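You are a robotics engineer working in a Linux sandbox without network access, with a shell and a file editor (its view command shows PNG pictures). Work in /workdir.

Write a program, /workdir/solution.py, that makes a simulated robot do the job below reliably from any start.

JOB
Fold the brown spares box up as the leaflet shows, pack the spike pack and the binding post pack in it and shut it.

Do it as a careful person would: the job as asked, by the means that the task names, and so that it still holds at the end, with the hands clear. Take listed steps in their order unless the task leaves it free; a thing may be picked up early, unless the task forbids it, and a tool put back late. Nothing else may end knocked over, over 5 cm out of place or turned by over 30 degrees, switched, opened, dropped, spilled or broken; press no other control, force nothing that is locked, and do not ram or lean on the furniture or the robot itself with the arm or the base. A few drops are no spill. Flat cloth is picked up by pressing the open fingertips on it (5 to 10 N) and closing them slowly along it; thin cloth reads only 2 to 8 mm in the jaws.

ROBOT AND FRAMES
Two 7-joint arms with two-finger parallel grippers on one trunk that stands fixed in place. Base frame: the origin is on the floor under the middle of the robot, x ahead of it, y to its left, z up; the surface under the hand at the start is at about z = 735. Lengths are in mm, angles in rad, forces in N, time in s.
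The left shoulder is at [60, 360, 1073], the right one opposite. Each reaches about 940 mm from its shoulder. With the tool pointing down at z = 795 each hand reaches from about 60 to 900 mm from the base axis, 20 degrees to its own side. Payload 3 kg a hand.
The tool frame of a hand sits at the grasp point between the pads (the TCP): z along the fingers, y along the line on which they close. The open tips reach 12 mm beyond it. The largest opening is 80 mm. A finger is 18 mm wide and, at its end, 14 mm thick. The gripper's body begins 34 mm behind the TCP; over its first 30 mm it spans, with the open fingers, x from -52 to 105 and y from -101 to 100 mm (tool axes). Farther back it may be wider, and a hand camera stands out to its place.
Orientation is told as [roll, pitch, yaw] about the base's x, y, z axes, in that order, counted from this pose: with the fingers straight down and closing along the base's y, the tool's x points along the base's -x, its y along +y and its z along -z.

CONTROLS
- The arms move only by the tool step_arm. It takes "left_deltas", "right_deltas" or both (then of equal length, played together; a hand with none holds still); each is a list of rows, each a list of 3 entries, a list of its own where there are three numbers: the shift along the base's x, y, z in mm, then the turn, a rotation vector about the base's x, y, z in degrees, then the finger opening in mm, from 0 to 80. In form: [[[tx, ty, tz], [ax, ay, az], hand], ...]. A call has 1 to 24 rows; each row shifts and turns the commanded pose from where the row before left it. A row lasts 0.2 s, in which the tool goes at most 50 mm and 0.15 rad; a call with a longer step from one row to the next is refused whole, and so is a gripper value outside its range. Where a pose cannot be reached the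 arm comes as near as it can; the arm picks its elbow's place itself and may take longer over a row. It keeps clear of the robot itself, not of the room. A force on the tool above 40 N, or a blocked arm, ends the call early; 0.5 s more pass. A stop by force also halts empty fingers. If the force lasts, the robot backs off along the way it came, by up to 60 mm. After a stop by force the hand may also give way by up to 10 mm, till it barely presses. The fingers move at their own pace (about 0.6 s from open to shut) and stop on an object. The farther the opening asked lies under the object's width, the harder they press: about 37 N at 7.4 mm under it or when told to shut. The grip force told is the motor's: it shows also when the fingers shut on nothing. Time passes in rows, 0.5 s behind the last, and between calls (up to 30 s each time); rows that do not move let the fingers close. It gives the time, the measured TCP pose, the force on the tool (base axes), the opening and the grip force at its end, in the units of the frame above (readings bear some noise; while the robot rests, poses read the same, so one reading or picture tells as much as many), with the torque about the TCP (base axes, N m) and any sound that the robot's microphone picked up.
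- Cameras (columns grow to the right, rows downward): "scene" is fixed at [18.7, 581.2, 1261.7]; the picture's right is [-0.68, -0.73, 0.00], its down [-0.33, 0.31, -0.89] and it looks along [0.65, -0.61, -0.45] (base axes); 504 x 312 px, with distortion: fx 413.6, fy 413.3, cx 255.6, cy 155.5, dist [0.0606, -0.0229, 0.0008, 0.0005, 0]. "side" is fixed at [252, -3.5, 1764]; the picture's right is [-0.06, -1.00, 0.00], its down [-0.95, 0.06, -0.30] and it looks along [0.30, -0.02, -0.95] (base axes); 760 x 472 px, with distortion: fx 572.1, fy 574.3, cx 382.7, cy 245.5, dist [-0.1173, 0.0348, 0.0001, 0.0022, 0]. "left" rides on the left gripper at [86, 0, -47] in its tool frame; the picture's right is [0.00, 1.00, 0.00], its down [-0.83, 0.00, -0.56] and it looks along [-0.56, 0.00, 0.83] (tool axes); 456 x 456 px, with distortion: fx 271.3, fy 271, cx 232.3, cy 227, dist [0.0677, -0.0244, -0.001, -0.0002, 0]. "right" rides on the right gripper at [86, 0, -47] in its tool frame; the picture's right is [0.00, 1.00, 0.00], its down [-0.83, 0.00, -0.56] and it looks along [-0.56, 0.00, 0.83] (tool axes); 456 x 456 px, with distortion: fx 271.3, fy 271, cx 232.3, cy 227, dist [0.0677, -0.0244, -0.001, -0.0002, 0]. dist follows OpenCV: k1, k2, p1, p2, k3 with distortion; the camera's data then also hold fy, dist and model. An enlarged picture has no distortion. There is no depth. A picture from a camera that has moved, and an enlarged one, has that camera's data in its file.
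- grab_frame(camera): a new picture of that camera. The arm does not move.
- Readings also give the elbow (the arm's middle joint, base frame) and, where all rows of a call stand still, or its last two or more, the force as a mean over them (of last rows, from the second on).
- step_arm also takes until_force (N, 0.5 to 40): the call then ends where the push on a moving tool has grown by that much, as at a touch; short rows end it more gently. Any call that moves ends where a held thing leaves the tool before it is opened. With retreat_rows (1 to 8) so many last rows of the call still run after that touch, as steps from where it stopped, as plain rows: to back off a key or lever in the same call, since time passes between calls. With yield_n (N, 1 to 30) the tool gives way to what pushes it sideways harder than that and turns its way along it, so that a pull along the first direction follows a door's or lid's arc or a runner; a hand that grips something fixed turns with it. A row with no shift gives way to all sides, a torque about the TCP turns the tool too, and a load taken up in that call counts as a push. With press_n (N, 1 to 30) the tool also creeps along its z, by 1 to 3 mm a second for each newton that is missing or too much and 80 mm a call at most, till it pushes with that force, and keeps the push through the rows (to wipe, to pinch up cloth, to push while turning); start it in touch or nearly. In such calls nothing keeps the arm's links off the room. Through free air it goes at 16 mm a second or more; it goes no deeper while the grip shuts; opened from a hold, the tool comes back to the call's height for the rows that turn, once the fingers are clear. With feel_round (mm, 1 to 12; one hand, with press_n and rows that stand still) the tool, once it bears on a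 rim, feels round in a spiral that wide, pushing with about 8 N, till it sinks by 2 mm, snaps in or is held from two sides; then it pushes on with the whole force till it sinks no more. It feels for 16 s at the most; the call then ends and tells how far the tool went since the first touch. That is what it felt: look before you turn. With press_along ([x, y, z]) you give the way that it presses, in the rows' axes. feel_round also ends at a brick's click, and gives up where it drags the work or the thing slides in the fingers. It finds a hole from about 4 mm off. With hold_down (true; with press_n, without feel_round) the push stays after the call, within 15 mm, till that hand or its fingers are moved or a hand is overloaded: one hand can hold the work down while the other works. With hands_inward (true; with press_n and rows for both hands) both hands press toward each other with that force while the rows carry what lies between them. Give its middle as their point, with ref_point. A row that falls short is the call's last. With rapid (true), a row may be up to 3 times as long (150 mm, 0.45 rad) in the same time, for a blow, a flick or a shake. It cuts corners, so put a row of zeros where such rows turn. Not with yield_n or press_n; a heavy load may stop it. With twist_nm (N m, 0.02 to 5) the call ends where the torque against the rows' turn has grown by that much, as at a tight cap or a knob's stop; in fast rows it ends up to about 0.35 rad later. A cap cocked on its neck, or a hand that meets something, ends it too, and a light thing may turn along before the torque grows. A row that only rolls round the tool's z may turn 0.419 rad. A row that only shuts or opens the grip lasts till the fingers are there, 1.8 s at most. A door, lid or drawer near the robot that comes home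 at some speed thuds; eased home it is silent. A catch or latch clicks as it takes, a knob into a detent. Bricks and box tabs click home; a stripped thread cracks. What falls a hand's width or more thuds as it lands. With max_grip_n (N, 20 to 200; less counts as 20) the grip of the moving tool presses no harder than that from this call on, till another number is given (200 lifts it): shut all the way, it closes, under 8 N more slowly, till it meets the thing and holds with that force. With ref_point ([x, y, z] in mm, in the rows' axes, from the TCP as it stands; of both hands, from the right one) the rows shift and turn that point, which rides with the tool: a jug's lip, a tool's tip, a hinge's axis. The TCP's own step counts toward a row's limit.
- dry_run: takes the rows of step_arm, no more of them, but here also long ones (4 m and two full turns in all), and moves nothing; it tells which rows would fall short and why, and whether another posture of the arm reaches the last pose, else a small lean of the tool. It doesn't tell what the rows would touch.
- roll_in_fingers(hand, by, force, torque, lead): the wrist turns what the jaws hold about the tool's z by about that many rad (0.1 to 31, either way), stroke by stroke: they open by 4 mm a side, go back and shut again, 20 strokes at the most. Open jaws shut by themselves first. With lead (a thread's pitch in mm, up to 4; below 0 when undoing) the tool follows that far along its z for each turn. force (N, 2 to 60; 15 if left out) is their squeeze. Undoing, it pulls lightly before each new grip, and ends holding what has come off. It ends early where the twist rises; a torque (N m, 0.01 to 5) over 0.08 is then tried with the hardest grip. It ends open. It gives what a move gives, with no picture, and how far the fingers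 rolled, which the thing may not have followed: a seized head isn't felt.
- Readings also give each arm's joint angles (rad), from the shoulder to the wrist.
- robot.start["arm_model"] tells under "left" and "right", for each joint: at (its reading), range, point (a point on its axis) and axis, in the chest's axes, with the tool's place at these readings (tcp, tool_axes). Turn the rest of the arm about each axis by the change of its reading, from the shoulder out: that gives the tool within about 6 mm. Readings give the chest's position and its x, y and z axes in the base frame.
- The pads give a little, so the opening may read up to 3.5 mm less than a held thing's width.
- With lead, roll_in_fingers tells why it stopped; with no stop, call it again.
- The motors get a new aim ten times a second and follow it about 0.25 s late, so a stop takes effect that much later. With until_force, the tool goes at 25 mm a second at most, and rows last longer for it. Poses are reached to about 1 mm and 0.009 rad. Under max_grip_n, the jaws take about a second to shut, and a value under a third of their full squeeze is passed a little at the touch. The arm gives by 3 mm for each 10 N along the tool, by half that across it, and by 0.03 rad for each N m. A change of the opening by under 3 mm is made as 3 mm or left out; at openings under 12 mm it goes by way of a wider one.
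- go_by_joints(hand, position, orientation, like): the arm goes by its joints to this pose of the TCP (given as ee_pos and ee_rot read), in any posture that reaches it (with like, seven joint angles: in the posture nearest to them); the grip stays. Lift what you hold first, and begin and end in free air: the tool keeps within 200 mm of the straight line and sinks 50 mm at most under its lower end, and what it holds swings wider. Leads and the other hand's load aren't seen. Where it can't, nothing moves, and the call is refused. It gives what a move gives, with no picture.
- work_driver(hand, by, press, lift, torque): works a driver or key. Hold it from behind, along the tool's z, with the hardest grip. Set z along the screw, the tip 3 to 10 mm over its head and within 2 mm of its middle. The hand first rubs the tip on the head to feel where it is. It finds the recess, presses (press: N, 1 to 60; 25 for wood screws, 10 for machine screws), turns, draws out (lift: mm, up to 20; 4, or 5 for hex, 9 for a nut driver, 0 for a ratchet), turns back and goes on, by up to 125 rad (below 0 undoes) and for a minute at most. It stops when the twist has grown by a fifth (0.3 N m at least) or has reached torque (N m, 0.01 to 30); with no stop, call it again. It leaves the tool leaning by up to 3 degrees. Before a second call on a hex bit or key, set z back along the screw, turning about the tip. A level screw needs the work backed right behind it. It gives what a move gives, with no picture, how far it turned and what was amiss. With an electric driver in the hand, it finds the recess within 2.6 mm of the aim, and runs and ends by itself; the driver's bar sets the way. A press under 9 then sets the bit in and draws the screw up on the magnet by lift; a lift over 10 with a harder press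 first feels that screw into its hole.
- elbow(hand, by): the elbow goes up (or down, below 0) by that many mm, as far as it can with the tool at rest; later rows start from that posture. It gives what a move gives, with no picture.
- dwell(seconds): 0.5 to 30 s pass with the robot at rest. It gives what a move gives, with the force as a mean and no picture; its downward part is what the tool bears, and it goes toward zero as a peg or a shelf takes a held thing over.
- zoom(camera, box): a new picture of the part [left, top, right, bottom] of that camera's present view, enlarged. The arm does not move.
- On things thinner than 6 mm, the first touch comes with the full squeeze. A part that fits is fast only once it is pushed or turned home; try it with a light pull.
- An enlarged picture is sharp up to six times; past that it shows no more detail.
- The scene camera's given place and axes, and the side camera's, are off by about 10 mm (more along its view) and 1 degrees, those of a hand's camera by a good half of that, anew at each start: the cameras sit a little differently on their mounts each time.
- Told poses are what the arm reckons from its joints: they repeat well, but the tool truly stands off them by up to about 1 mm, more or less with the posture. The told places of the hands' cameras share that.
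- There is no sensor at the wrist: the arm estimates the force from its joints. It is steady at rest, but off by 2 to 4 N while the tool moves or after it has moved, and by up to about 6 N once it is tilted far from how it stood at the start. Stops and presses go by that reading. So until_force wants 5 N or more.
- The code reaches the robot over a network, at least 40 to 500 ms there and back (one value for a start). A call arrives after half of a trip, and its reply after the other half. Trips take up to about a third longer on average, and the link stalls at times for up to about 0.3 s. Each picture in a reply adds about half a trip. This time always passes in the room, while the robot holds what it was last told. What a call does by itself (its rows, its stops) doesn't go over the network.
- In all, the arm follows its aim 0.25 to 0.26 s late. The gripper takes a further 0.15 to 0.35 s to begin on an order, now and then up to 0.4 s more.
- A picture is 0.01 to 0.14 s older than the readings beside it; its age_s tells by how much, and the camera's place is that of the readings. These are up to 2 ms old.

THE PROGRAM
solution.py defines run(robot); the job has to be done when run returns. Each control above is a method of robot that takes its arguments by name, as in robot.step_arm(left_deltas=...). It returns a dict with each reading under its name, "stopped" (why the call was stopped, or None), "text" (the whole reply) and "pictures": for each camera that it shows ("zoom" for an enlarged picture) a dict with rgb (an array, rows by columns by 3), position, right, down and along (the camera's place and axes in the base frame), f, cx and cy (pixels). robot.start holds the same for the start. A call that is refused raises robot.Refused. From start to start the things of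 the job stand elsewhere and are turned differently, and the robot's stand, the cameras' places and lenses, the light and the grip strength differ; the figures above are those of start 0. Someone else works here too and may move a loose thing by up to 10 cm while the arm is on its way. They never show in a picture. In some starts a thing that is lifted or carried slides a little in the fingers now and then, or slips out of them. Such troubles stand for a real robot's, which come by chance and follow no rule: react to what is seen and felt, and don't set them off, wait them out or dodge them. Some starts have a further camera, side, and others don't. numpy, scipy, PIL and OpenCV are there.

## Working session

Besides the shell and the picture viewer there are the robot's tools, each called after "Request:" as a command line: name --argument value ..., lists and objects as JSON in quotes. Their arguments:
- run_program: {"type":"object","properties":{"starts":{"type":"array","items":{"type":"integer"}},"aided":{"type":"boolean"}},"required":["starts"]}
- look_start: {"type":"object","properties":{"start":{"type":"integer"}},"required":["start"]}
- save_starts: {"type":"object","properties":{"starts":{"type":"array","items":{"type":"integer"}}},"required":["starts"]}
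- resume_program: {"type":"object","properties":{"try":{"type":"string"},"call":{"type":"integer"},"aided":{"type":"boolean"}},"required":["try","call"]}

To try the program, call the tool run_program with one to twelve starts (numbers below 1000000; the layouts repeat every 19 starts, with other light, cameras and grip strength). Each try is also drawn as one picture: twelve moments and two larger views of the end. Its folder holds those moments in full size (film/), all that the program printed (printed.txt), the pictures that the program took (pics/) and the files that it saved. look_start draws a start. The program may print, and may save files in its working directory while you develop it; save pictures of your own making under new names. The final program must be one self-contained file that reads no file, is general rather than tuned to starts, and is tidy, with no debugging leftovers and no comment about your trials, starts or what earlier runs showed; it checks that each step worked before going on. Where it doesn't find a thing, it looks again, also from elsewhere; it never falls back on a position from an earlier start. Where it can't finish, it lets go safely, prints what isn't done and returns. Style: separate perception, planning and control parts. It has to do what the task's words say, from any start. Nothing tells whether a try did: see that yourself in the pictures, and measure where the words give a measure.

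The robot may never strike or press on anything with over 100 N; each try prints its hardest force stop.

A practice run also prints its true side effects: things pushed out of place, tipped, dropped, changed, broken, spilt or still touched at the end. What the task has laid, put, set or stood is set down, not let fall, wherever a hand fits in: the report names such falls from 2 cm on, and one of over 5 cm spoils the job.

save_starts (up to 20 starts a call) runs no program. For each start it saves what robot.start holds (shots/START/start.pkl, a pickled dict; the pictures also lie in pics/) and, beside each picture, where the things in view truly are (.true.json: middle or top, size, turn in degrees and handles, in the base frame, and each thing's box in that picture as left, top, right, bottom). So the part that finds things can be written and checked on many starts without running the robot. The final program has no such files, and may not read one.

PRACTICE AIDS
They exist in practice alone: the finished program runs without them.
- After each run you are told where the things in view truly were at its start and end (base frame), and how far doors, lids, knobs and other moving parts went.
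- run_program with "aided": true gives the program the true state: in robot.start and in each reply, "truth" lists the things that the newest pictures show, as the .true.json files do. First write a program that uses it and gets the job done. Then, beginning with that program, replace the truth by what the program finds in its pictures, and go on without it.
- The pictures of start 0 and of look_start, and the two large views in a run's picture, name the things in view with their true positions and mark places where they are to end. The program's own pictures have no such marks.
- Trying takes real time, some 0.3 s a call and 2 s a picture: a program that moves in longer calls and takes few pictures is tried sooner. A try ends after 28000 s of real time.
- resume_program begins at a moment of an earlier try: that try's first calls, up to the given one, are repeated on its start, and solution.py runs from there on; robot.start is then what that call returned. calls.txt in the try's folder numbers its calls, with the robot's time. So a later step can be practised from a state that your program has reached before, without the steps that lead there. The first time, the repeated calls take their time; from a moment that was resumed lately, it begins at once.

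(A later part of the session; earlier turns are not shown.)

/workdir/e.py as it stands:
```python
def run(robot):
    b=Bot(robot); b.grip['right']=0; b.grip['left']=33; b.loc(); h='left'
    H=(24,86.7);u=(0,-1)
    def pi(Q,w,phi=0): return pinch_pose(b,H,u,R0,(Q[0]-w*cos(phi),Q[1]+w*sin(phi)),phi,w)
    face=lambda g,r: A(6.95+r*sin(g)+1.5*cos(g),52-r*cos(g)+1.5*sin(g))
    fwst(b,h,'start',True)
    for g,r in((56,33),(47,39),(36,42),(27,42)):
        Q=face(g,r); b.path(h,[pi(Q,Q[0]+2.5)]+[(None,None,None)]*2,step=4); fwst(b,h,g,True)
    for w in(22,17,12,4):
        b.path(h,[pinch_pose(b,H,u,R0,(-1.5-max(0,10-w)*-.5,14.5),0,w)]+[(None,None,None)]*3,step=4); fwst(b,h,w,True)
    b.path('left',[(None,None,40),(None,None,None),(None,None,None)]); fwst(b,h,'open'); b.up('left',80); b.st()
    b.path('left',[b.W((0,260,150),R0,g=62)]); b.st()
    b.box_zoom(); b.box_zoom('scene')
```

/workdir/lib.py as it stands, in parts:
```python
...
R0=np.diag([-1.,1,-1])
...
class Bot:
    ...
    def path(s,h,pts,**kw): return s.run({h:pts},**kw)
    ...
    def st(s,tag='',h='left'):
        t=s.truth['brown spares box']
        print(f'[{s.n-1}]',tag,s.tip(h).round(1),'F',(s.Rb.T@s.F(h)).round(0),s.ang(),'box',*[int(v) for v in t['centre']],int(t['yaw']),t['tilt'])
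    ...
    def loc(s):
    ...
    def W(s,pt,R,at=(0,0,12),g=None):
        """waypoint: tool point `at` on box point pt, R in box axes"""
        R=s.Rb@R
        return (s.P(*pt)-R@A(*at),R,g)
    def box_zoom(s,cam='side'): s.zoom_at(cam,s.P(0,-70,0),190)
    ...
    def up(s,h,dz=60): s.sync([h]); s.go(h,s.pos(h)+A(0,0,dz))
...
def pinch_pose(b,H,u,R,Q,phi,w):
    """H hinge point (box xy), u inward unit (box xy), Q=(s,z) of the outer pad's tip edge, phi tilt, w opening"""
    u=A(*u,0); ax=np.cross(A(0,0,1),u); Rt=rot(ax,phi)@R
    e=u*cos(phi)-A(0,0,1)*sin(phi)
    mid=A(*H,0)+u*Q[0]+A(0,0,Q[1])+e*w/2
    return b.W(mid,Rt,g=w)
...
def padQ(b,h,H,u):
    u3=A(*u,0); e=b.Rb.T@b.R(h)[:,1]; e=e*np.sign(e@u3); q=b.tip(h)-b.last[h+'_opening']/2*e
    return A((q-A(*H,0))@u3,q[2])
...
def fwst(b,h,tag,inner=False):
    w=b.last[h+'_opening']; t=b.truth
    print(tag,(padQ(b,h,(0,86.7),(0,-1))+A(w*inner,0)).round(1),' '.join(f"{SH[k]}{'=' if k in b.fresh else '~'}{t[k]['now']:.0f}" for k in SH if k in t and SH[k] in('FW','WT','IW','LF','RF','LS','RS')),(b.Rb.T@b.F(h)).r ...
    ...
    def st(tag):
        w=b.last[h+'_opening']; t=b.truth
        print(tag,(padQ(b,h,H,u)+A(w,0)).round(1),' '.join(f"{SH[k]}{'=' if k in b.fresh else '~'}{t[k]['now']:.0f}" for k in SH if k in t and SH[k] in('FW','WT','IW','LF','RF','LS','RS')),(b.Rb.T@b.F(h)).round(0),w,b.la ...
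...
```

```bash
cd /workdir && ls && cat mk.sh && cat lib.py
```

```text
__pycache__
e.py
lay.py
lib.py
mk.sh
mont.py
pics
runs
shots
solution.py
start0
v
cd /workdir; cat lib.py e.py > solution.py; python3 -m py_compile solution.py
import numpy as np, json, math
from scipy.spatial.transform import Rotation as Rot
R0=np.diag([-1.,1,-1])
def rot(axis,deg):
    a=np.array({'x':[1,0,0],'y':[0,1,0],'z':[0,0,1]}[axis] if isinstance(axis,str) else axis,float)
    return Rot.from_rotvec(a/np.linalg.norm(a)*math.radians(deg)).as_matrix()
def A(*v): return np.array(v,float)
def sin(d): return math.sin(math.radians(d))
def cos(d): return math.cos(math.radians(d))
HANDS=('left','right')
KNOWN={'clock','chest position','chest axes'}|{h+'_'+k for h in HANDS for k in('ee_pos','ee_rot','force','torque','opening','grasp_force','joint angles','elbow','still pressing with','mean force')}
SH={'left side':'LS','right side':'RS','left front ear':'LF','right front ear':'RF','left back ear':'LB','right back ear':'RB','front wall':'FW','wall top':'WT','inner wall':'IW','back wall':'BW','lid':'LID','lid flap':'FL','left lid wing':'LW','right lid wing':'RW'}
class Bot:
    def __init__(s,robot):
        s.r=robot; s.last=robot.start; s.truth={}; s.cams={}; s.n=0; s.fresh=set()
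        s.note(robot.start); s.cams.update(robot.start.get('pictures',{}))
        if 'left_ee_pos' not in robot.start: s.note(robot.dwell(seconds=.5))
        s.grip={h:min(80,round(s.last[h+'_opening'])) if s.last[h+'_grasp_force']<5 else 0 for h in HANDS}
        s.cmd={}; s.sync()
    def sync(s,hs=HANDS):
        for h in hs: s.cmd[h]=(s.pos(h),s.R(h))
    def note(s,r):
        s.n+=1
        if 'left_ee_pos' in r: s.last=r
        s.fresh=set()
        for t in r.get('truth') or []:
            k=t['name'].replace('brown spares box ',''); s.truth[k]=t; s.fresh.add(k)
        return r
    def pos(s,h): return np.array(s.last[h+'_ee_pos'],float)
    def R(s,h): return Rot.from_euler('xyz',s.last[h+'_ee_rot']).as_matrix()@R0
    def F(s,h): return np.array(s.last[h+'_force'],float)
    def rows(s,paths,step=40,ang=8):
        out={h:[] for h in paths}
        cur={h:s.cmd[h] for h in paths}
        N=len(next(iter(paths.values())))
        for i in range(N):
            n=1;d={}
            for h in paths:
                p,R,g=paths[h][i]
                p=cur[h][0] if p is None else np.array(p,float); R=cur[h][1] if R is None else R
                if g is not None: s.grip[h]=g
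                dp=p-cur[h][0]; dr=np.degrees(Rot.from_matrix(R@cur[h][1].T).as_rotvec())
                n=max(n,math.ceil(np.linalg.norm(dp)/step),math.ceil(np.linalg.norm(dr)/ang))
                d[h]=(dp,dr); cur[h]=(p,R)
            for h in paths:
                out[h]+=[[(d[h][0]/n).tolist(),(d[h][1]/n).tolist(),float(s.grip[h])]]*n
        return out,cur
    def run(s,paths,step=40,ang=8,**kw):
        out,cur=s.rows(paths,step,ang)
        N=len(next(iter(out.values())))
        for k in range(0,N,24):
            r=s.note(s.r.step_arm(**{h+'_deltas':out[h][k:k+24] for h in out},**kw))
            for ln in s.extra(): 
                if 'as was asked' not in ln and 'stops so far' not in ln: print('  !',ln.replace('hand out of reach, approached as far as the arm can:','short')[:200])
            if r['stopped']:
                s.sync(); return r
        s.cmd.update(cur)
        if 'press_n' in kw or 'yield_n' in kw: s.sync(list(paths))
        return r
    def extra(s):
        return [ln for ln in s.last['text'].split('\n') if ln.split(':')[0] not in KNOWN and 'joints allow' not in ln]
    def go(s,h,p=None,R=None,g=None,**kw): return s.run({h:[(p,R,g)]},**kw)
    def path(s,h,pts,**kw): return s.run({h:pts},**kw)
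    def hold(s,h,f=12): return s.path(h,[(None,None,None)]*6,press_n=f,hold_down=True)
    def zoom_at(s,cam,P,half):
        c=s.cams.get(cam) or s.grab(cam); d=np.array(P)-c['position']; z=d@c['along']
        u=c['cx']+c['f']*(d@c['right'])/z; v=c['cy']+c['f']*(d@c['down'])/z; k=c['f']*half/z
        H,W=c['rgb'].shape[:2]
        return s.note(s.r.zoom(camera=cam,box=[int(max(0,u-k*W/H)),int(max(0,v-k)),int(min(W,u+k*W/H)),int(min(H,v+k))]))
    def grab(s,cam):
        r=s.note(s.r.grab_frame(camera=cam)); s.cams[cam]=r['pictures'][cam]; return s.cams[cam]
    def frame(s):
        t=s.truth['brown spares box']; s.o=A(t['centre'][0],t['centre'][1],735); s.Rb=rot('z',t['yaw']-180)
    def P(s,x,y,z): return s.o+s.Rb@A(x,y,z)
    def L(s,h): return s.Rb.T@(s.pos(h)-s.o)
    def ang(s): return ' '.join(f"{SH[k]}{'=' if k in s.fresh else '~'}{v['now']:.0f}" for k,v in s.truth.items() if k in SH and abs(v['now'])>1.5)
    def tip(s,h): return s.Rb.T@(s.pos(h)+s.R(h)@A(0,0,12)-s.o)
    def st(s,tag='',h='left'):
        t=s.truth['brown spares box']
        print(f'[{s.n-1}]',tag,s.tip(h).round(1),'F',(s.Rb.T@s.F(h)).round(0),s.ang(),'box',*[int(v) for v in t['centre']],int(t['yaw']),t['tilt'])
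    def dry(s,paths):
        g=dict(s.grip); out,cur=s.rows(paths,1e9,1e9); s.grip=g
        return s.r.dry_run(**{h+'_deltas':out[h] for h in out})
    PIV={'left side':(91.5,0),'right side':(-91.5,0),'front wall':(0,86.7),'back wall':(0,-86),'lid':(0,-137),'lid flap':(0,-300),'wall top':(0,138),'inner wall':(0,145),'left lid wing':(87,-220),'right lid wing':(-87,-220)}
    def loc(s):
        T=s.truth; a=[(0,0.3)]; w=[T['brown spares box']['centre'][:2]]
        for k,p in s.PIV.items():
            if k in s.fresh and T[k]['pivot'][2]<738.5: a.append(p); w.append(T[k]['pivot'][:2])
        a=np.array(a,float); w=np.array(w,float); da=a-a.mean(0); dw=w-w.mean(0)
        y0=T['brown spares box']['yaw']-180
        H=np.array([np.sum(da*dw),np.sum(da[:,0]*dw[:,1]-da[:,1]*dw[:,0])])+1e4*A(cos(y0),sin(y0))
        s.yaw=math.degrees(math.atan2(H[1],H[0])); s.Rb=rot('z',s.yaw)
        s.o=A(*(w.mean(0)-s.Rb[:2,:2]@a.mean(0)),735)
    def W(s,pt,R,at=(0,0,12),g=None):
        """waypoint: tool point `at` on box point pt, R in box axes"""
        R=s.Rb@R
        return (s.P(*pt)-R@A(*at),R,g)
    def box_zoom(s,cam='side'): s.zoom_at(cam,s.P(0,-70,0),190)
    def press(s,h,pt,R,g,f=18,above=70):
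        low=(0,0,12)
        drop=max(-(R@A(x,y,0))[2] for x in(-8,8) for y in(-g/2-14,g/2+14))
        s.path(h,[s.W((pt[0],pt[1],above),R,g=g)]); s.path(h,[s.W((pt[0],pt[1],pt[2]+drop+8),R)],step=25)
        s.path(h,[s.W((pt[0],pt[1],pt[2]+drop-1),R)],step=4)
        s.path(h,[(None,None,None)]*6,press_n=f,hold_down=True,press_along=[0,0,-1])
    def up(s,h,dz=60): s.sync([h]); s.go(h,s.pos(h)+A(0,0,dz))
def OUT(h,lean=0): return rot('x',-lean if h=='left' else lean)@rot('z',-90 if h=='left' else 90)@R0
def fold_path(L,top,pre=5,back=11):
    pts=[]
    for a in list(range(0,20,4))+list(range(20,71,10)):
        pts.append((-L*cos(a)+pre*(1-a/110)-1.5*sin(a),0.7+L*sin(a)))
    r=L-back
    for a in np.linspace(90,top,7):
        pts.append((-r*cos(a)-1.5*sin(a),1.5+r*sin(a)-1.5*cos(a)))
    return pts
def pinch_pose(b,H,u,R,Q,phi,w):
    """H hinge point (box xy), u inward unit (box xy), Q=(s,z) of the outer pad's tip edge, phi tilt, w opening"""
    u=A(*u,0); ax=np.cross(A(0,0,1),u); Rt=rot(ax,phi)@R
    e=u*cos(phi)-A(0,0,1)*sin(phi)
    mid=A(*H,0)+u*Q[0]+A(0,0,Q[1])+e*w/2
    return b.W(mid,Rt,g=w)
def corner(L,a): return A(-L*cos(a)-1.5*sin(a),1.5+L*sin(a)-1.5*cos(a))
def qstate(b,h,H,u,k,tag=''):
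    t=b.truth; q=b.tip(h); u3=A(*u,0); e=b.Rb.T@b.R(h)[:,1]; e=e*np.sign(e@u3); w=b.last[h+'_opening']; q=q-w/2*e; F=b.Rb.T@b.F(h)
    print(tag,'Q %.1f %.1f'%((q-A(*H,0))@u3,q[2]),'phi %.1f'%-math.degrees(math.asin(e[2])),'F %.0f %.0f'%(F@u3,F[2]),'w',w,'g',b.last[h+'_grasp_force'],'ang',t[k]['now'],t[k]['pivot'])
SHO={'left':A(60,360,0),'right':A(60,-360,0)}
def load(b,h,wp,F):
    """command offset so that the tool pushes with F (base axes)"""
    r=(wp[0]-SHO[h])*A(1,1,0); r/=np.linalg.norm(r); z=A(0,0,1); t=np.cross(z,r)
    C=.39*np.outer(r,r)+.5*np.outer(t,t)+.42*np.outer(z,z)+.126*(np.outer(r,z)+np.outer(z,r))
    return (wp[0]+C@F,wp[1],wp[2])
def padQ(b,h,H,u):
    u3=A(*u,0); e=b.Rb.T@b.R(h)[:,1]; e=e*np.sign(e@u3); q=b.tip(h)-b.last[h+'_opening']/2*e
    return A((q-A(*H,0))@u3,q[2])
def starter(b,h,H,u,R,k,L=51.3,d=11,N=26,a=9,under=7,angles=(10,18,26),verbose=False,shove=3):
    w=L+d; u3=b.Rb@A(*u,0); H=A(*H)+A(*u)*shove
    def pp(th,F,un):
        c=corner(L,th); z=c[1]; dz=z-3; ds=d+15-c[0]
        phi=math.degrees(math.atan2(dz,ds if z>3 else w)); wt=math.hypot(dz,ds)-15
        p,Rr,_=pinch_pose(b,H,u,R,(c[0],z+.9),phi,wt)
        return load(b,h,(p,Rr,wt-un),F)
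    st=lambda tag: verbose and qstate(b,h,H,u,k,tag)
    q=lambda s,z: pinch_pose(b,H,u,R,(-L+s,z),-3.5,w)
    b.path(h,[q(-5-shove,60),q(-5-shove,8)],step=25)
    b.path(h,[q(-5-shove,.5),q(0,.5)],step=3)
    b.path(h,[pp(0,A(0,0,-N),0)],step=3); st('press')
    F=A(0,0,-N)+u3*a
    b.path(h,[pp(0,F,under)]+[(None,None,None)]*2); st('shut')
    for th in angles:
        b.path(h,[pp(th,F,under)],step=5,ang=3); st('th %d'%th)
    b.path(h,[pp(angles[-1]*.42,A(0,0,0),under)],step=4,ang=4)
    b.path(h,[(b.cmd[h][0]+A(0,0,2),None,w+14),(None,None,None),(None,None,None)]); st('free')
def padfold(b,h,H,u,R,k,L=51.3,top=141,w=80,pre=3,off=7,dwell=8,rface=39,a0=18):
    pp=lambda Q,phi=0: pinch_pose(b,H,u,R,Q,phi,w)
    st=lambda tag: (qstate(b,h,H,u,k,tag),print('     ',b.ang()))
    b.path(h,[pp((-L-7,20),-3)],step=15)
    b.path(h,[pp((-L-7,2),-3),pp(corner(L-1,a0)-A(0,11),-3)],step=5); st('pre')
    for aa in((26,34),(44,54,64)):
        b.path(h,[pp(corner(L-pre,a)-A(0,off+2*(a<30)),-3) for a in aa],step=4); st(aa[-1])
    b.path(h,[pp(corner(r,a)) for a,r in((72,L-10),(82,rface),(92,rface))],step=5)
    arc=[pp(corner(rface,a)) for a in np.linspace(92,141,6)]
    b.path(h,arc[1:],step=5); st('141')
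    for a in range(149,top+1,8):
        b.path(h,[pp(corner(rface,a))]+[(None,None,None)]*2,step=3); st(a)
    if dwell: b.note(b.r.dwell(seconds=dwell)); st('dwell')
    b.path(h,arc[::-1]+[pp(corner(rface,65)),pp(corner(rface,65)+A(0,45))],step=10); b.st('free',h)
def ear(b,h,sx,sy,k,z=17,dwell=8,shut=27):
    R=OUT(h)
    pp=lambda s,t,w,zz=z: b.W((sx*(91.5-s),sy*(84+t),zz),R,g=w)
    st=lambda tag: print(tag,b.ang(),(b.Rb.T@b.F(h)).round(0))
    b.path(h,[pp(-50+32,32,64,80),pp(-50+32,32,64)],step=25)
    b.path(h,[pp(-20+24,40,48),pp(18+24,40,48),pp(34+24,24,48),pp(38+24,6,48)],step=7); st('one')
    b.path(h,[pp(34+24,66,48),pp(-6,66,48)],step=15); st('rest')
    b.path(h,[pp(-6,40,48),pp(-2,14,48),pp(9,-2,48),pp(10,-24,48)],step=7); st('two')
    b.path(h,[(None,None,shut)]); st('top')
    if dwell: b.note(b.r.dwell(seconds=dwell))
    b.path(h,[(None,None,48),(None,None,None),pp(10,-10,48),pp(10,22,48),pp(10,22,48,80)],step=12); st('free')
def chain(th,B,r,bw=None):
    """(s,z) of the inner wall's outer face at r; s inward from the FW hinge"""
    bw=B/2 if bw is None else bw
    d=lambda a: A(-cos(a),sin(a))
    return A(0,1.5)+51.3*d(th)+7*d(th+bw)+r*d(th+B)+1.5*d(th+B-90)
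def fwst(b,h,tag,inner=False):
    w=b.last[h+'_opening']; t=b.truth
    print(tag,(padQ(b,h,(0,86.7),(0,-1))+A(w*inner,0)).round(1),' '.join(f"{SH[k]}{'=' if k in b.fresh else '~'}{t[k]['now']:.0f}" for k in SH if k in t and SH[k] in('FW','WT','IW','LF','RF','LS','RS')),(b.Rb.T@b.F(h)).round(0),w,b.last[h+'_grasp_force'],t['brown spares box']['centre'],t['brown spares box']['tilt'])
def front(b,h='left',R=R0,w=70):
    u=(0,-1);L=106.6
    def pp(Q,phi=0,X=0): return pinch_pose(b,(X,86.7),u,R,Q,phi,w)
    st=lambda tag: fwst(b,h,tag)
    ch=lambda th,B,r: chain(th,B,r,B*.5)
    def ramp(th,B,t,o,X=0):
        a=min(th+B,90-t)
        c=ch(th,B,48.3)
        return pp(c-o*A(-cos(90-t),sin(90-t)) if th+B<90-t else ch(th,B,48.3-o),-t,X)
    starter(b,h,(0,141.5),u,R,'inner wall',L=51.8,d=14,shove=1,angles=(12,24,36),verbose=True); st('started'); b.loc()
    b.path(h,[pp((-114,20),-3)],step=25)
    b.path(h,[pp((-114,1.5),-3),pp((-L+2.5,1.5),-3)],step=5); st('pre')
    for aa in(((2,20,6,9),(7,28,15,9),(13,34,24,9)),((20,38,25,9),(30,42,25,9)),((40,44,20,10,8),(52,46,10,11,16),(62,48,0,12,24))):
        b.path(h,[ramp(*a) for a in aa],step=6); st(aa[-1])
    for pts in(((72,48,36),(85,48,36)),((90,55,36),(90,70,36),(90,85,36))):
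        b.path(h,[pp(ch(*p),0,24) for p in pts],step=6); st(pts[-1])
    b.note(b.r.dwell(seconds=6))
    b.path(h,[pp(ch(*p),0,24) for p in((80,70,36),(60,55,36),(40,35,36))],step=12); st('rest')
def rollover(b,h='left',R=R0):
    H=(24,86.7);u=(0,-1);L=48.3
    def pi(Q,w,phi=0): return pinch_pose(b,H,u,R,(Q[0]-w*cos(phi),Q[1]+w*sin(phi)),phi,w)
    heel=A(15,0)
    def st(tag):
        w=b.last[h+'_opening']; t=b.truth
        print(tag,(padQ(b,h,H,u)+A(w,0)).round(1),' '.join(f"{SH[k]}{'=' if k in b.fresh else '~'}{t[k]['now']:.0f}" for k in SH if k in t and SH[k] in('FW','WT','IW','LF','RF','LS','RS')),(b.Rb.T@b.F(h)).round(0),w,b.last[h+'_grasp_force'],t['brown spares box']['centre'],t['brown spares box']['tilt'])
    ch=lambda th,B,r: chain(th,B,r,min(B*.85,100))
    b.path(h,[pi((-75,125),50),pi((-75,72),50)],step=25)
    for pts in(((45,45,36),(55,52,36),(70,62,36)),((85,75,37),(90,85,37))):
        b.path(h,[pi(ch(*p)-heel,50) for p in pts],step=6); st(pts[-1])
    b.path(h,[pi(ch(90,98,23),50)],step=5); st(90)
    for B,r in((110,25),(125,28),(140,30),(155,32),(168,33),(180,33),(186,33)):
        Q=ch(90,B,r); b.path(h,[pi(Q,max(3,Q[0]+1.5))]+[(None,None,None)]*2,step=4); st(B)
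def sidehold(b,h='right',sx=-1,Y=-42,z=28):
    R=OUT(h,15)
    b.path(h,[b.W((sx*95,Y,85),R,g=44),b.W((sx*95,Y,z+12),R)],step=25)
    b.path(h,[b.W((sx*91.5,Y,z),R)],step=8)
    b.path(h,[(None,None,16),(None,None,None),(None,None,None),(None,None,0),(None,None,None),(None,None,None),(None,None,None)]); b.st('grip',h)
    b.path(h,[b.W((sx*91.5,Y,z-5),R),(None,None,None),(None,None,None)],step=3); b.st('down',h)
```

```bash
cd /workdir && cat e.py && cat runs/043_start6/printed.txt | tail -60 && cat runs/043_start6/calls.txt | tail -30
```

```text
def run(robot):
    b=Bot(robot); b.grip['right']=0; b.grip['left']=33; b.loc(); h='left'
    H=(24,86.7);u=(0,-1)
    def pi(Q,w,phi=0): return pinch_pose(b,H,u,R0,(Q[0]-w*cos(phi),Q[1]+w*sin(phi)),phi,w)
    face=lambda g,r: A(6.95+r*sin(g)+1.5*cos(g),52-r*cos(g)+1.5*sin(g))
    fwst(b,h,'start',True)
    for g,r in((56,33),(47,39),(36,42),(27,42)):
        Q=face(g,r); b.path(h,[pi(Q,Q[0]+2.5)]+[(None,None,None)]*2,step=4); fwst(b,h,g,True)
    for w in(22,17,12,4):
        b.path(h,[pinch_pose(b,H,u,R0,(-1.5-max(0,10-w)*-.5,14.5),0,w)]+[(None,None,None)]*3,step=4); fwst(b,h,w,True)
    b.path('left',[(None,None,40),(None,None,None),(None,None,None)]); fwst(b,h,'open'); b.up('left',80); b.st()
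    b.path('left',[b.W((0,260,150),R0,g=62)]); b.st()
    b.box_zoom(); b.box_zoom('scene')
start [31.7 40.1] LS=90 RS=90 LF=92 RF=91 FW=90 WT=98 IW=18 [-1.  3.  9.] 32.9 0.1 [598.0, -138.0, 736.0] 0
56 [36.2 34.1] LS=90 RS=90 LF=91 RF=90 FW=90 WT=98 IW=24 [1. 1. 6.] 38.1 0.3 [598.0, -138.0, 736.0] 0
47 [37.  25.6] LS=90 RS=90 LF=90 RF=90 FW=90 WT=98 IW=34 [-1.  1.  7.] 38.5 0.6 [598.0, -138.0, 736.0] 0
36 [32.9 18.8] LS=90 RS=90 LF=90 RF=90 FW=90 WT=98 IW=45 [-0.  2.  8.] 34.4 1.7 [598.0, -138.0, 736.0] 0
  ! stopped in row 4 (left hand): the held thing left the tool; the commanded pose is now the measured one
27 [26.9 12.5] LS=90 RS=90 LF=90 RF=90 FW=90 WT=97 IW=56 [-0.  0.  2.] 30.0 2.9 [597.0, -137.0, 737.0] 0
22 [22.  13.8] LS=90 RS=90 LF=90 RF=90 FW=89 WT=96 IW=63 [-1.  2.  1.] 24.4 9.3 [598.0, -138.0, 737.0] 0
17 [17.9 14.4] LS=90 RS=90 LF=90 RF=90 FW=89 WT=87 IW=76 [-2.  1.  2.] 20.7 12.1 [598.0, -137.0, 737.0] 0
12 [15.9 14.9] LS=90 RS=89 LF=90 RF=90 FW=89 WT=84 IW=82 [-2. -2.  3.] 19.2 18.3 [598.0, -136.0, 737.0] 1
4 [15.8 14.9] LS=90 RS=89 LF=90 RF=90 FW=89 WT=83 IW=82 [-2. -3.  3.] 19.2 17.6 [598.0, -136.0, 737.0] 1
open [-14.   15.3] LS=90 RS=90 LF=90 RF=90 FW=88 WT=81 IW=71 [ 0. -2.  1.] 40.7 0.4 [597.0, -137.0, 736.0] 0
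[10]  [24.  83.1 94.4] F [-0.  0.  1.] WT=57 IW=45 FW=52 LF=87 RS=90 RB=86 RF=88 LS=89 LB=86 box 597 -137 737 179 0
[11]  [-1.000e-01  2.627e+02  1.485e+02] F [-0. -1.  1.] WT=57 IW=45 FW=52 LF=87 RS=90 RB=86 RF=88 LS=89 LB=86 box 597 -136 737 179 0
113 248.9 s step_arm
114 251.6 s step_arm
115 253.6 s step_arm
116 256.6 s step_arm
117 258.6 s step_arm
118 261.0 s step_arm
119 267.6 s dwell
120 270.2 s step_arm
121 271.1 s step_arm
122 273.1 s step_arm
123 276.3 s step_arm
124 278.5 s step_arm
125 279.4 s step_arm
126 281.0 s step_arm
127 282.6 s step_arm
128 284.5 s step_arm
129 286.1 s step_arm
130 287.5 s step_arm
131 290.0 s step_arm
132 291.4 s step_arm
133 293.2 s step_arm
134 294.6 s step_arm
135 296.0 s step_arm
136 298.2 s step_arm
137 299.3 s step_arm
138 301.7 s step_arm
139 301.8 s grab_frame
140 301.9 s zoom
141 302.0 s grab_frame
142 302.2 s zoom
```

```bash
cd /workdir && ls runs/043_start6 runs/043_start6/film | head -40; grep -n "grip" runs/042_start6/printed.txt | head; cat > e.py <<'EOF'
def run(robot):
    b=Bot(robot); b.grip['right']=0; b.grip['left']=12; b.loc(); h='left'
    print(b.last['text'])
    H=(24,86.7);u=(0,-1)
    fwst(b,h,'start',True)
    b.path(h,[(None,None,0)]+[(None,None,None)]*5); fwst(b,h,'shut',True)
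    Q=padQ(b,h,H,u)
    for phi in(-3,-6,-9):
        w=b.last[h+'_opening']
        p,R,_=pinch_pose(b,H,u,R0,Q,phi,w-1)
        b.path(h,[(p,R,0)]+[(None,None,None)]*3,step=4,ang=2); fwst(b,h,phi,True)
    b.box_zoom('scene')
    print(b.last['text'])
EOF
sh mk.sh
```

```text
runs/043_start6:
calls.txt
film
film.png
pics
printed.txt
solution.py

runs/043_start6/film:
00_224s.png
01_237s.png
02_237s.png
03_252s.png
04_268s.png
05_268s.png
06_283s.png
07_283s.png
08_298s.png
09_302s.png
10_302s.png
11_302s.png
1:[5] grip [-91.3 -42.4  28.8] F [-2.  1. -0.] LB=86 RB=86 RF=88 LF=86 LS=88 RS=90 box 595 -136 737 180 0
```

Request:
resume_program --try "runs/043_start6" --call 134 --aided true

```text
start 6: the program ran to its end; ended at 301 s after 6 calls; force stops 0; side effects: spares box front is still touched; spares box inner is still touched; spares box right side is still touched; picture: runs/044_start6/film.png
truly, at the start (base frame, mm): brown spares box middle [590.0, -136.0, 736.0], turned 179.0 degrees; spike pack middle [610.0, 122.0, 746.0], turned -73.0 degrees; brown spares box inside top [590.0, -137.0, 738.0], turned 179.0 degrees; binding post pack middle [762.0, 206.0, 746.0], turned 168.0 degrees; oak diffuser block middle [630.0, 445.0, 760.0], turned -85.0 degrees; brown spares box right back ear middle [471.0, -246.0, 736.0], turned to 0.0 degrees (shut 90.0, open 0.0); brown spares box back wall middle [588.0, -248.0, 736.0], turned to -0.0 degrees (shut 90.0, open 0.0); brown spares box right side middle [472.0, -134.0, 736.0], turned to -0.0 degrees (shut 90.0, open 0.0); brown spares box right lid wing middle [479.0, -357.0, 736.0], turned to 0.0 degrees (shut 90.0, open 0.0); cherry diffuser block middle [755.0, 445.0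, 775.0], turned -86.0 degrees; oak diffuser block middle [630.0, 525.0, 780.0], turned -90.0 degrees; brown spares box lid middle [586.0, -355.0, 736.0], turned to 0.0 degrees (shut 90.0, open 0.0); brown spares box inner wall middle [592.0, 34.0, 736.0], turned to -0.0 degrees (shut 90.0, open 0.0); brown spares box wall top middle [592.0, 5.0, 736.0], turned to -0.0 degrees (shut 90.0, open 0.0); brown spares box right front ear middle [474.0, -21.0, 736.0], turned to -0.0 degrees (shut 90.0, open 0.0); brown spares box left back ear middle [705.0, -249.0, 736.0], turned to 0.0 degrees (shut 90.0, open 0.0)
truly, at the end (base frame, mm): brown spares box middle [598.0, -135.0, 737.0], turned 179.0 degrees; spike pack middle [610.0, 122.0, 746.0], turned -73.0 degrees; brown spares box inside top [598.0, -137.0, 739.0], turned 179.0 degrees; binding post pack middle [762.0, 206.0, 746.0], turned 168.0 degrees; brown spares box front wall middle [599.0, -49.0, 763.0], turned to 89.7 degrees (shut 90.0, open 0.0); brown spares box inner wall middle [599.0, -56.0, 765.0], turned to 106.9 degrees (shut 90.0, open 0.0); brown spares box wall top middle [599.0, -52.0, 789.0], turned to 69.9 degrees (shut 90.0, open 0.0); brown spares box left front ear middle [661.0, -53.0, 763.0], turned to 89.6 degrees (shut 90.0, open 0.0); brown spares box right side middle [506.0, -134.0, 763.0], turned to 89.4 degrees (shut 90.0, open 0.0); brown spares box right back ear middle [534.0, -220.0, 763.0], turned to 85.9 degrees (shut 90.0, open 0.0); brown spares box right front ear middle [536.0, -51.0, 763.0], turned to 89.6 degrees (shut 90.0, open 0.0); brown spares box left side middle [689.0, -136.0, 763.0], turned to 90.1 degrees (shut 90.0, open 0.0); brown spares box back wall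 middle [597.0, -248.0, 737.0], turned to -0.2 degrees (shut 90.0, open 0.0); brown spares box left back ear middle [660.0, -222.0, 763.0], turned to 85.7 degrees (shut 90.0, open 0.0); brown spares box right lid wing middle [489.0, -357.0, 737.0], turned to 0.2 degrees (shut 90.0, open 0.0); brown spares box lid middle [596.0, -355.0, 737.0], turned to 0.1 degrees (shut 90.0, open 0.0)
truly, parts that move: brown spares box right back ear turns from 90 (shut) to 0 (open) degrees: 0 at the start, 0 to 85.9 on the way, 85.9 at the end; brown spares box back wall turns from 90 (shut) to 0 (open) degrees: -0 at the start, -0.2 to 0.6 on the way, -0.2 at the end; brown spares box right side turns from 90 (shut) to 0 (open) degrees: -0 at the start, -0 to 90.1 on the way, 89.4 at the end; brown spares box right lid wing turns from 90 (shut) to 0 (open) degrees: 0 at the start, 0 to 0.2 on the way, 0.2 at the end; brown spares box lid turns from 90 (shut) to 0 (open) degrees: 0 at the start, -0.1 to 0.1 on the way, 0.1 at the end; brown spares box inner wall turns from 90 (shut) to 0 (open) degrees: -0 at the start, -0 to 106.9 on the way, 106.9 at the end; brown spares box wall top turns from 90 (shut) to 0 (open) degrees: -0 at the start, -0 to 98 on the way, 69.9 at the end; brown spares box right front ear turns from 90 (shut) to 0 (open) degrees: -0 at the start, -0 to 90.8 on the way, 89.6 at the end
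clock: 294.6
left_ee_pos: [623.9, -58.3, 761.7]
left_ee_rot: [-0.015, 0.002, -0.024]
left_force: [-1.8, -2.1, 2.8]
left_mean force: [-1.93, -2.23, 2.58]
left_torque: [-0.58, 0.03, 0.22]
left_opening: 19.2
left_grasp_force: 17.3
left_joint angles: [0.445, 0.92, 0.227, 1.522, -0.253, 0.723, 0.749]
left_elbow: [323.0, 214.1, 1200.9]
right_ee_pos: [505.5, -180.1, 775.2]
right_ee_rot: [-0.007, -0.269, 1.557]
right_force: [-0.9, 2.5, 1.3]
right_mean force: [-0.77, 2.52, 1.36]
right_torque: [0.21, -0.18, -0.27]
right_opening: 2.6
right_grasp_force: 21.4
right_joint angles: [-0.208, 0.49, 0.515, 2.482, 0.162, 0.15, -1.471]
right_elbow: [276.1, -364.1, 1318.0]
left joints allow a turn about the tool's z of: [4.712, -1.745]
chest position: [-0.2, 0.1, 1073.2]
chest axes: [[1.0, 0.0, 0.0001], [0.0, 1.0, 0.0], [-0.0001, 0.0, 1.0]]
start [17.7 14.6] LS=90 RS=89 LF=90 RF=90 FW=89 WT=84 IW=82 [-2. -2.  3.] 19.2 17.3 [598.0, -136.0, 737.0] 1
shut [17.7 14.6] LS=90 RS=89 LF=90 RF=90 FW=89 WT=83 IW=83 [-2. -2.  3.] 19.2 17.0 [598.0, -137.0, 737.0] 1
-3 [14.4 14.6] LS=90 RS=89 LF=90 RF=90 FW=89 WT=75 IW=96 [-1. -2.  2.] 15.2 20.1 [598.0, -137.0, 737.0] 0
-6 [10.4 13.9] LS=90 RS=89 LF=90 RF=90 FW=90 WT=70 IW=105 [-2. -4.  1.] 12.2 13.5 [598.0, -136.0, 737.0] 0
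-9 [10. 14.] LS=90 RS=89 LF=90 RF=90 FW=90 WT=70 IW=107 [-3. -5. -1.] 12.2 13.9 [598.0, -135.0, 737.0] 0
clock: 301.1
left_ee_pos: [623.1, -52.6, 761.7]
left_ee_rot: [-0.131, -0.001, -0.026]
left_force: [-2.8, -4.5, -1.0]
left_mean force: [-2.86, -4.53, -0.93]
left_torque: [0.33, -0.1, 0.22]
left_opening: 12.2
left_grasp_force: 13.9
left_joint angles: [0.358, 0.899, 0.291, 1.611, -0.202, 0.597, 0.674]
left_elbow: [328.9, 234.1, 1208.0]
right_ee_pos: [505.5, -179.6, 775.0]
right_ee_rot: [-0.009, -0.264, 1.562]
right_force: [2.1, 4.9, -0.9]
right_mean force: [2.07, 4.97, -0.96]
right_torque: [-0.08, 0.01, -0.02]
right_opening: 3.0
right_grasp_force: 21.1
right_joint angles: [-0.195, 0.487, 0.504, 2.482, 0.157, 0.152, -1.466]
right_elbow: [275.9, -362.2, 1317.9]
left joints allow a turn about the tool's z of: [4.712, -1.92]
chest position: [-0.1, 0.1, 1073.2]
chest axes: [[1.0, 0.0, 0.0], [0.0, 1.0, 0.0], [0.0, 0.0, 1.0]]
```

```bash
cd /workdir && cat runs/044_start6/calls.txt | tail -8; cat > e.py <<'EOF'
def run(robot):
    b=Bot(robot); b.grip['right']=0; b.grip['left']=0; b.loc(); h='left'
    H=(24,86.7);u=(0,-1)
    fwst(b,h,'start',True)
    for phi in(-4,0,3):
        p,R,_=pinch_pose(b,H,u,R0,(-1.5,14),phi,10)
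        b.path(h,[(p,R,0)]+[(None,None,None)]*3,step=4,ang=2); fwst(b,h,phi,True)
    for z in(11,8,5,2,-1):
        p,R,_=pinch_pose(b,H,u,R0,(-1.5,z),1,10)
        b.path(h,[(p,R,0)]+[(None,None,None)]*3,step=2,ang=2); fwst(b,h,z,True)
    b.path('left',[(None,None,30),(None,None,None),(None,None,None),(None,None,None)]); fwst(b,h,'open'); b.up('left',80); b.st()
    b.path('left',[b.W((0,260,150),R0,g=62)]); b.st()
EOF
sh mk.sh
```

```text
133 293.2 s step_arm
134 294.6 s step_arm
135 296.4 s step_arm
136 298.0 s step_arm
137 299.6 s step_arm
138 301.1 s step_arm
139 301.2 s grab_frame
140 301.4 s zoom
```

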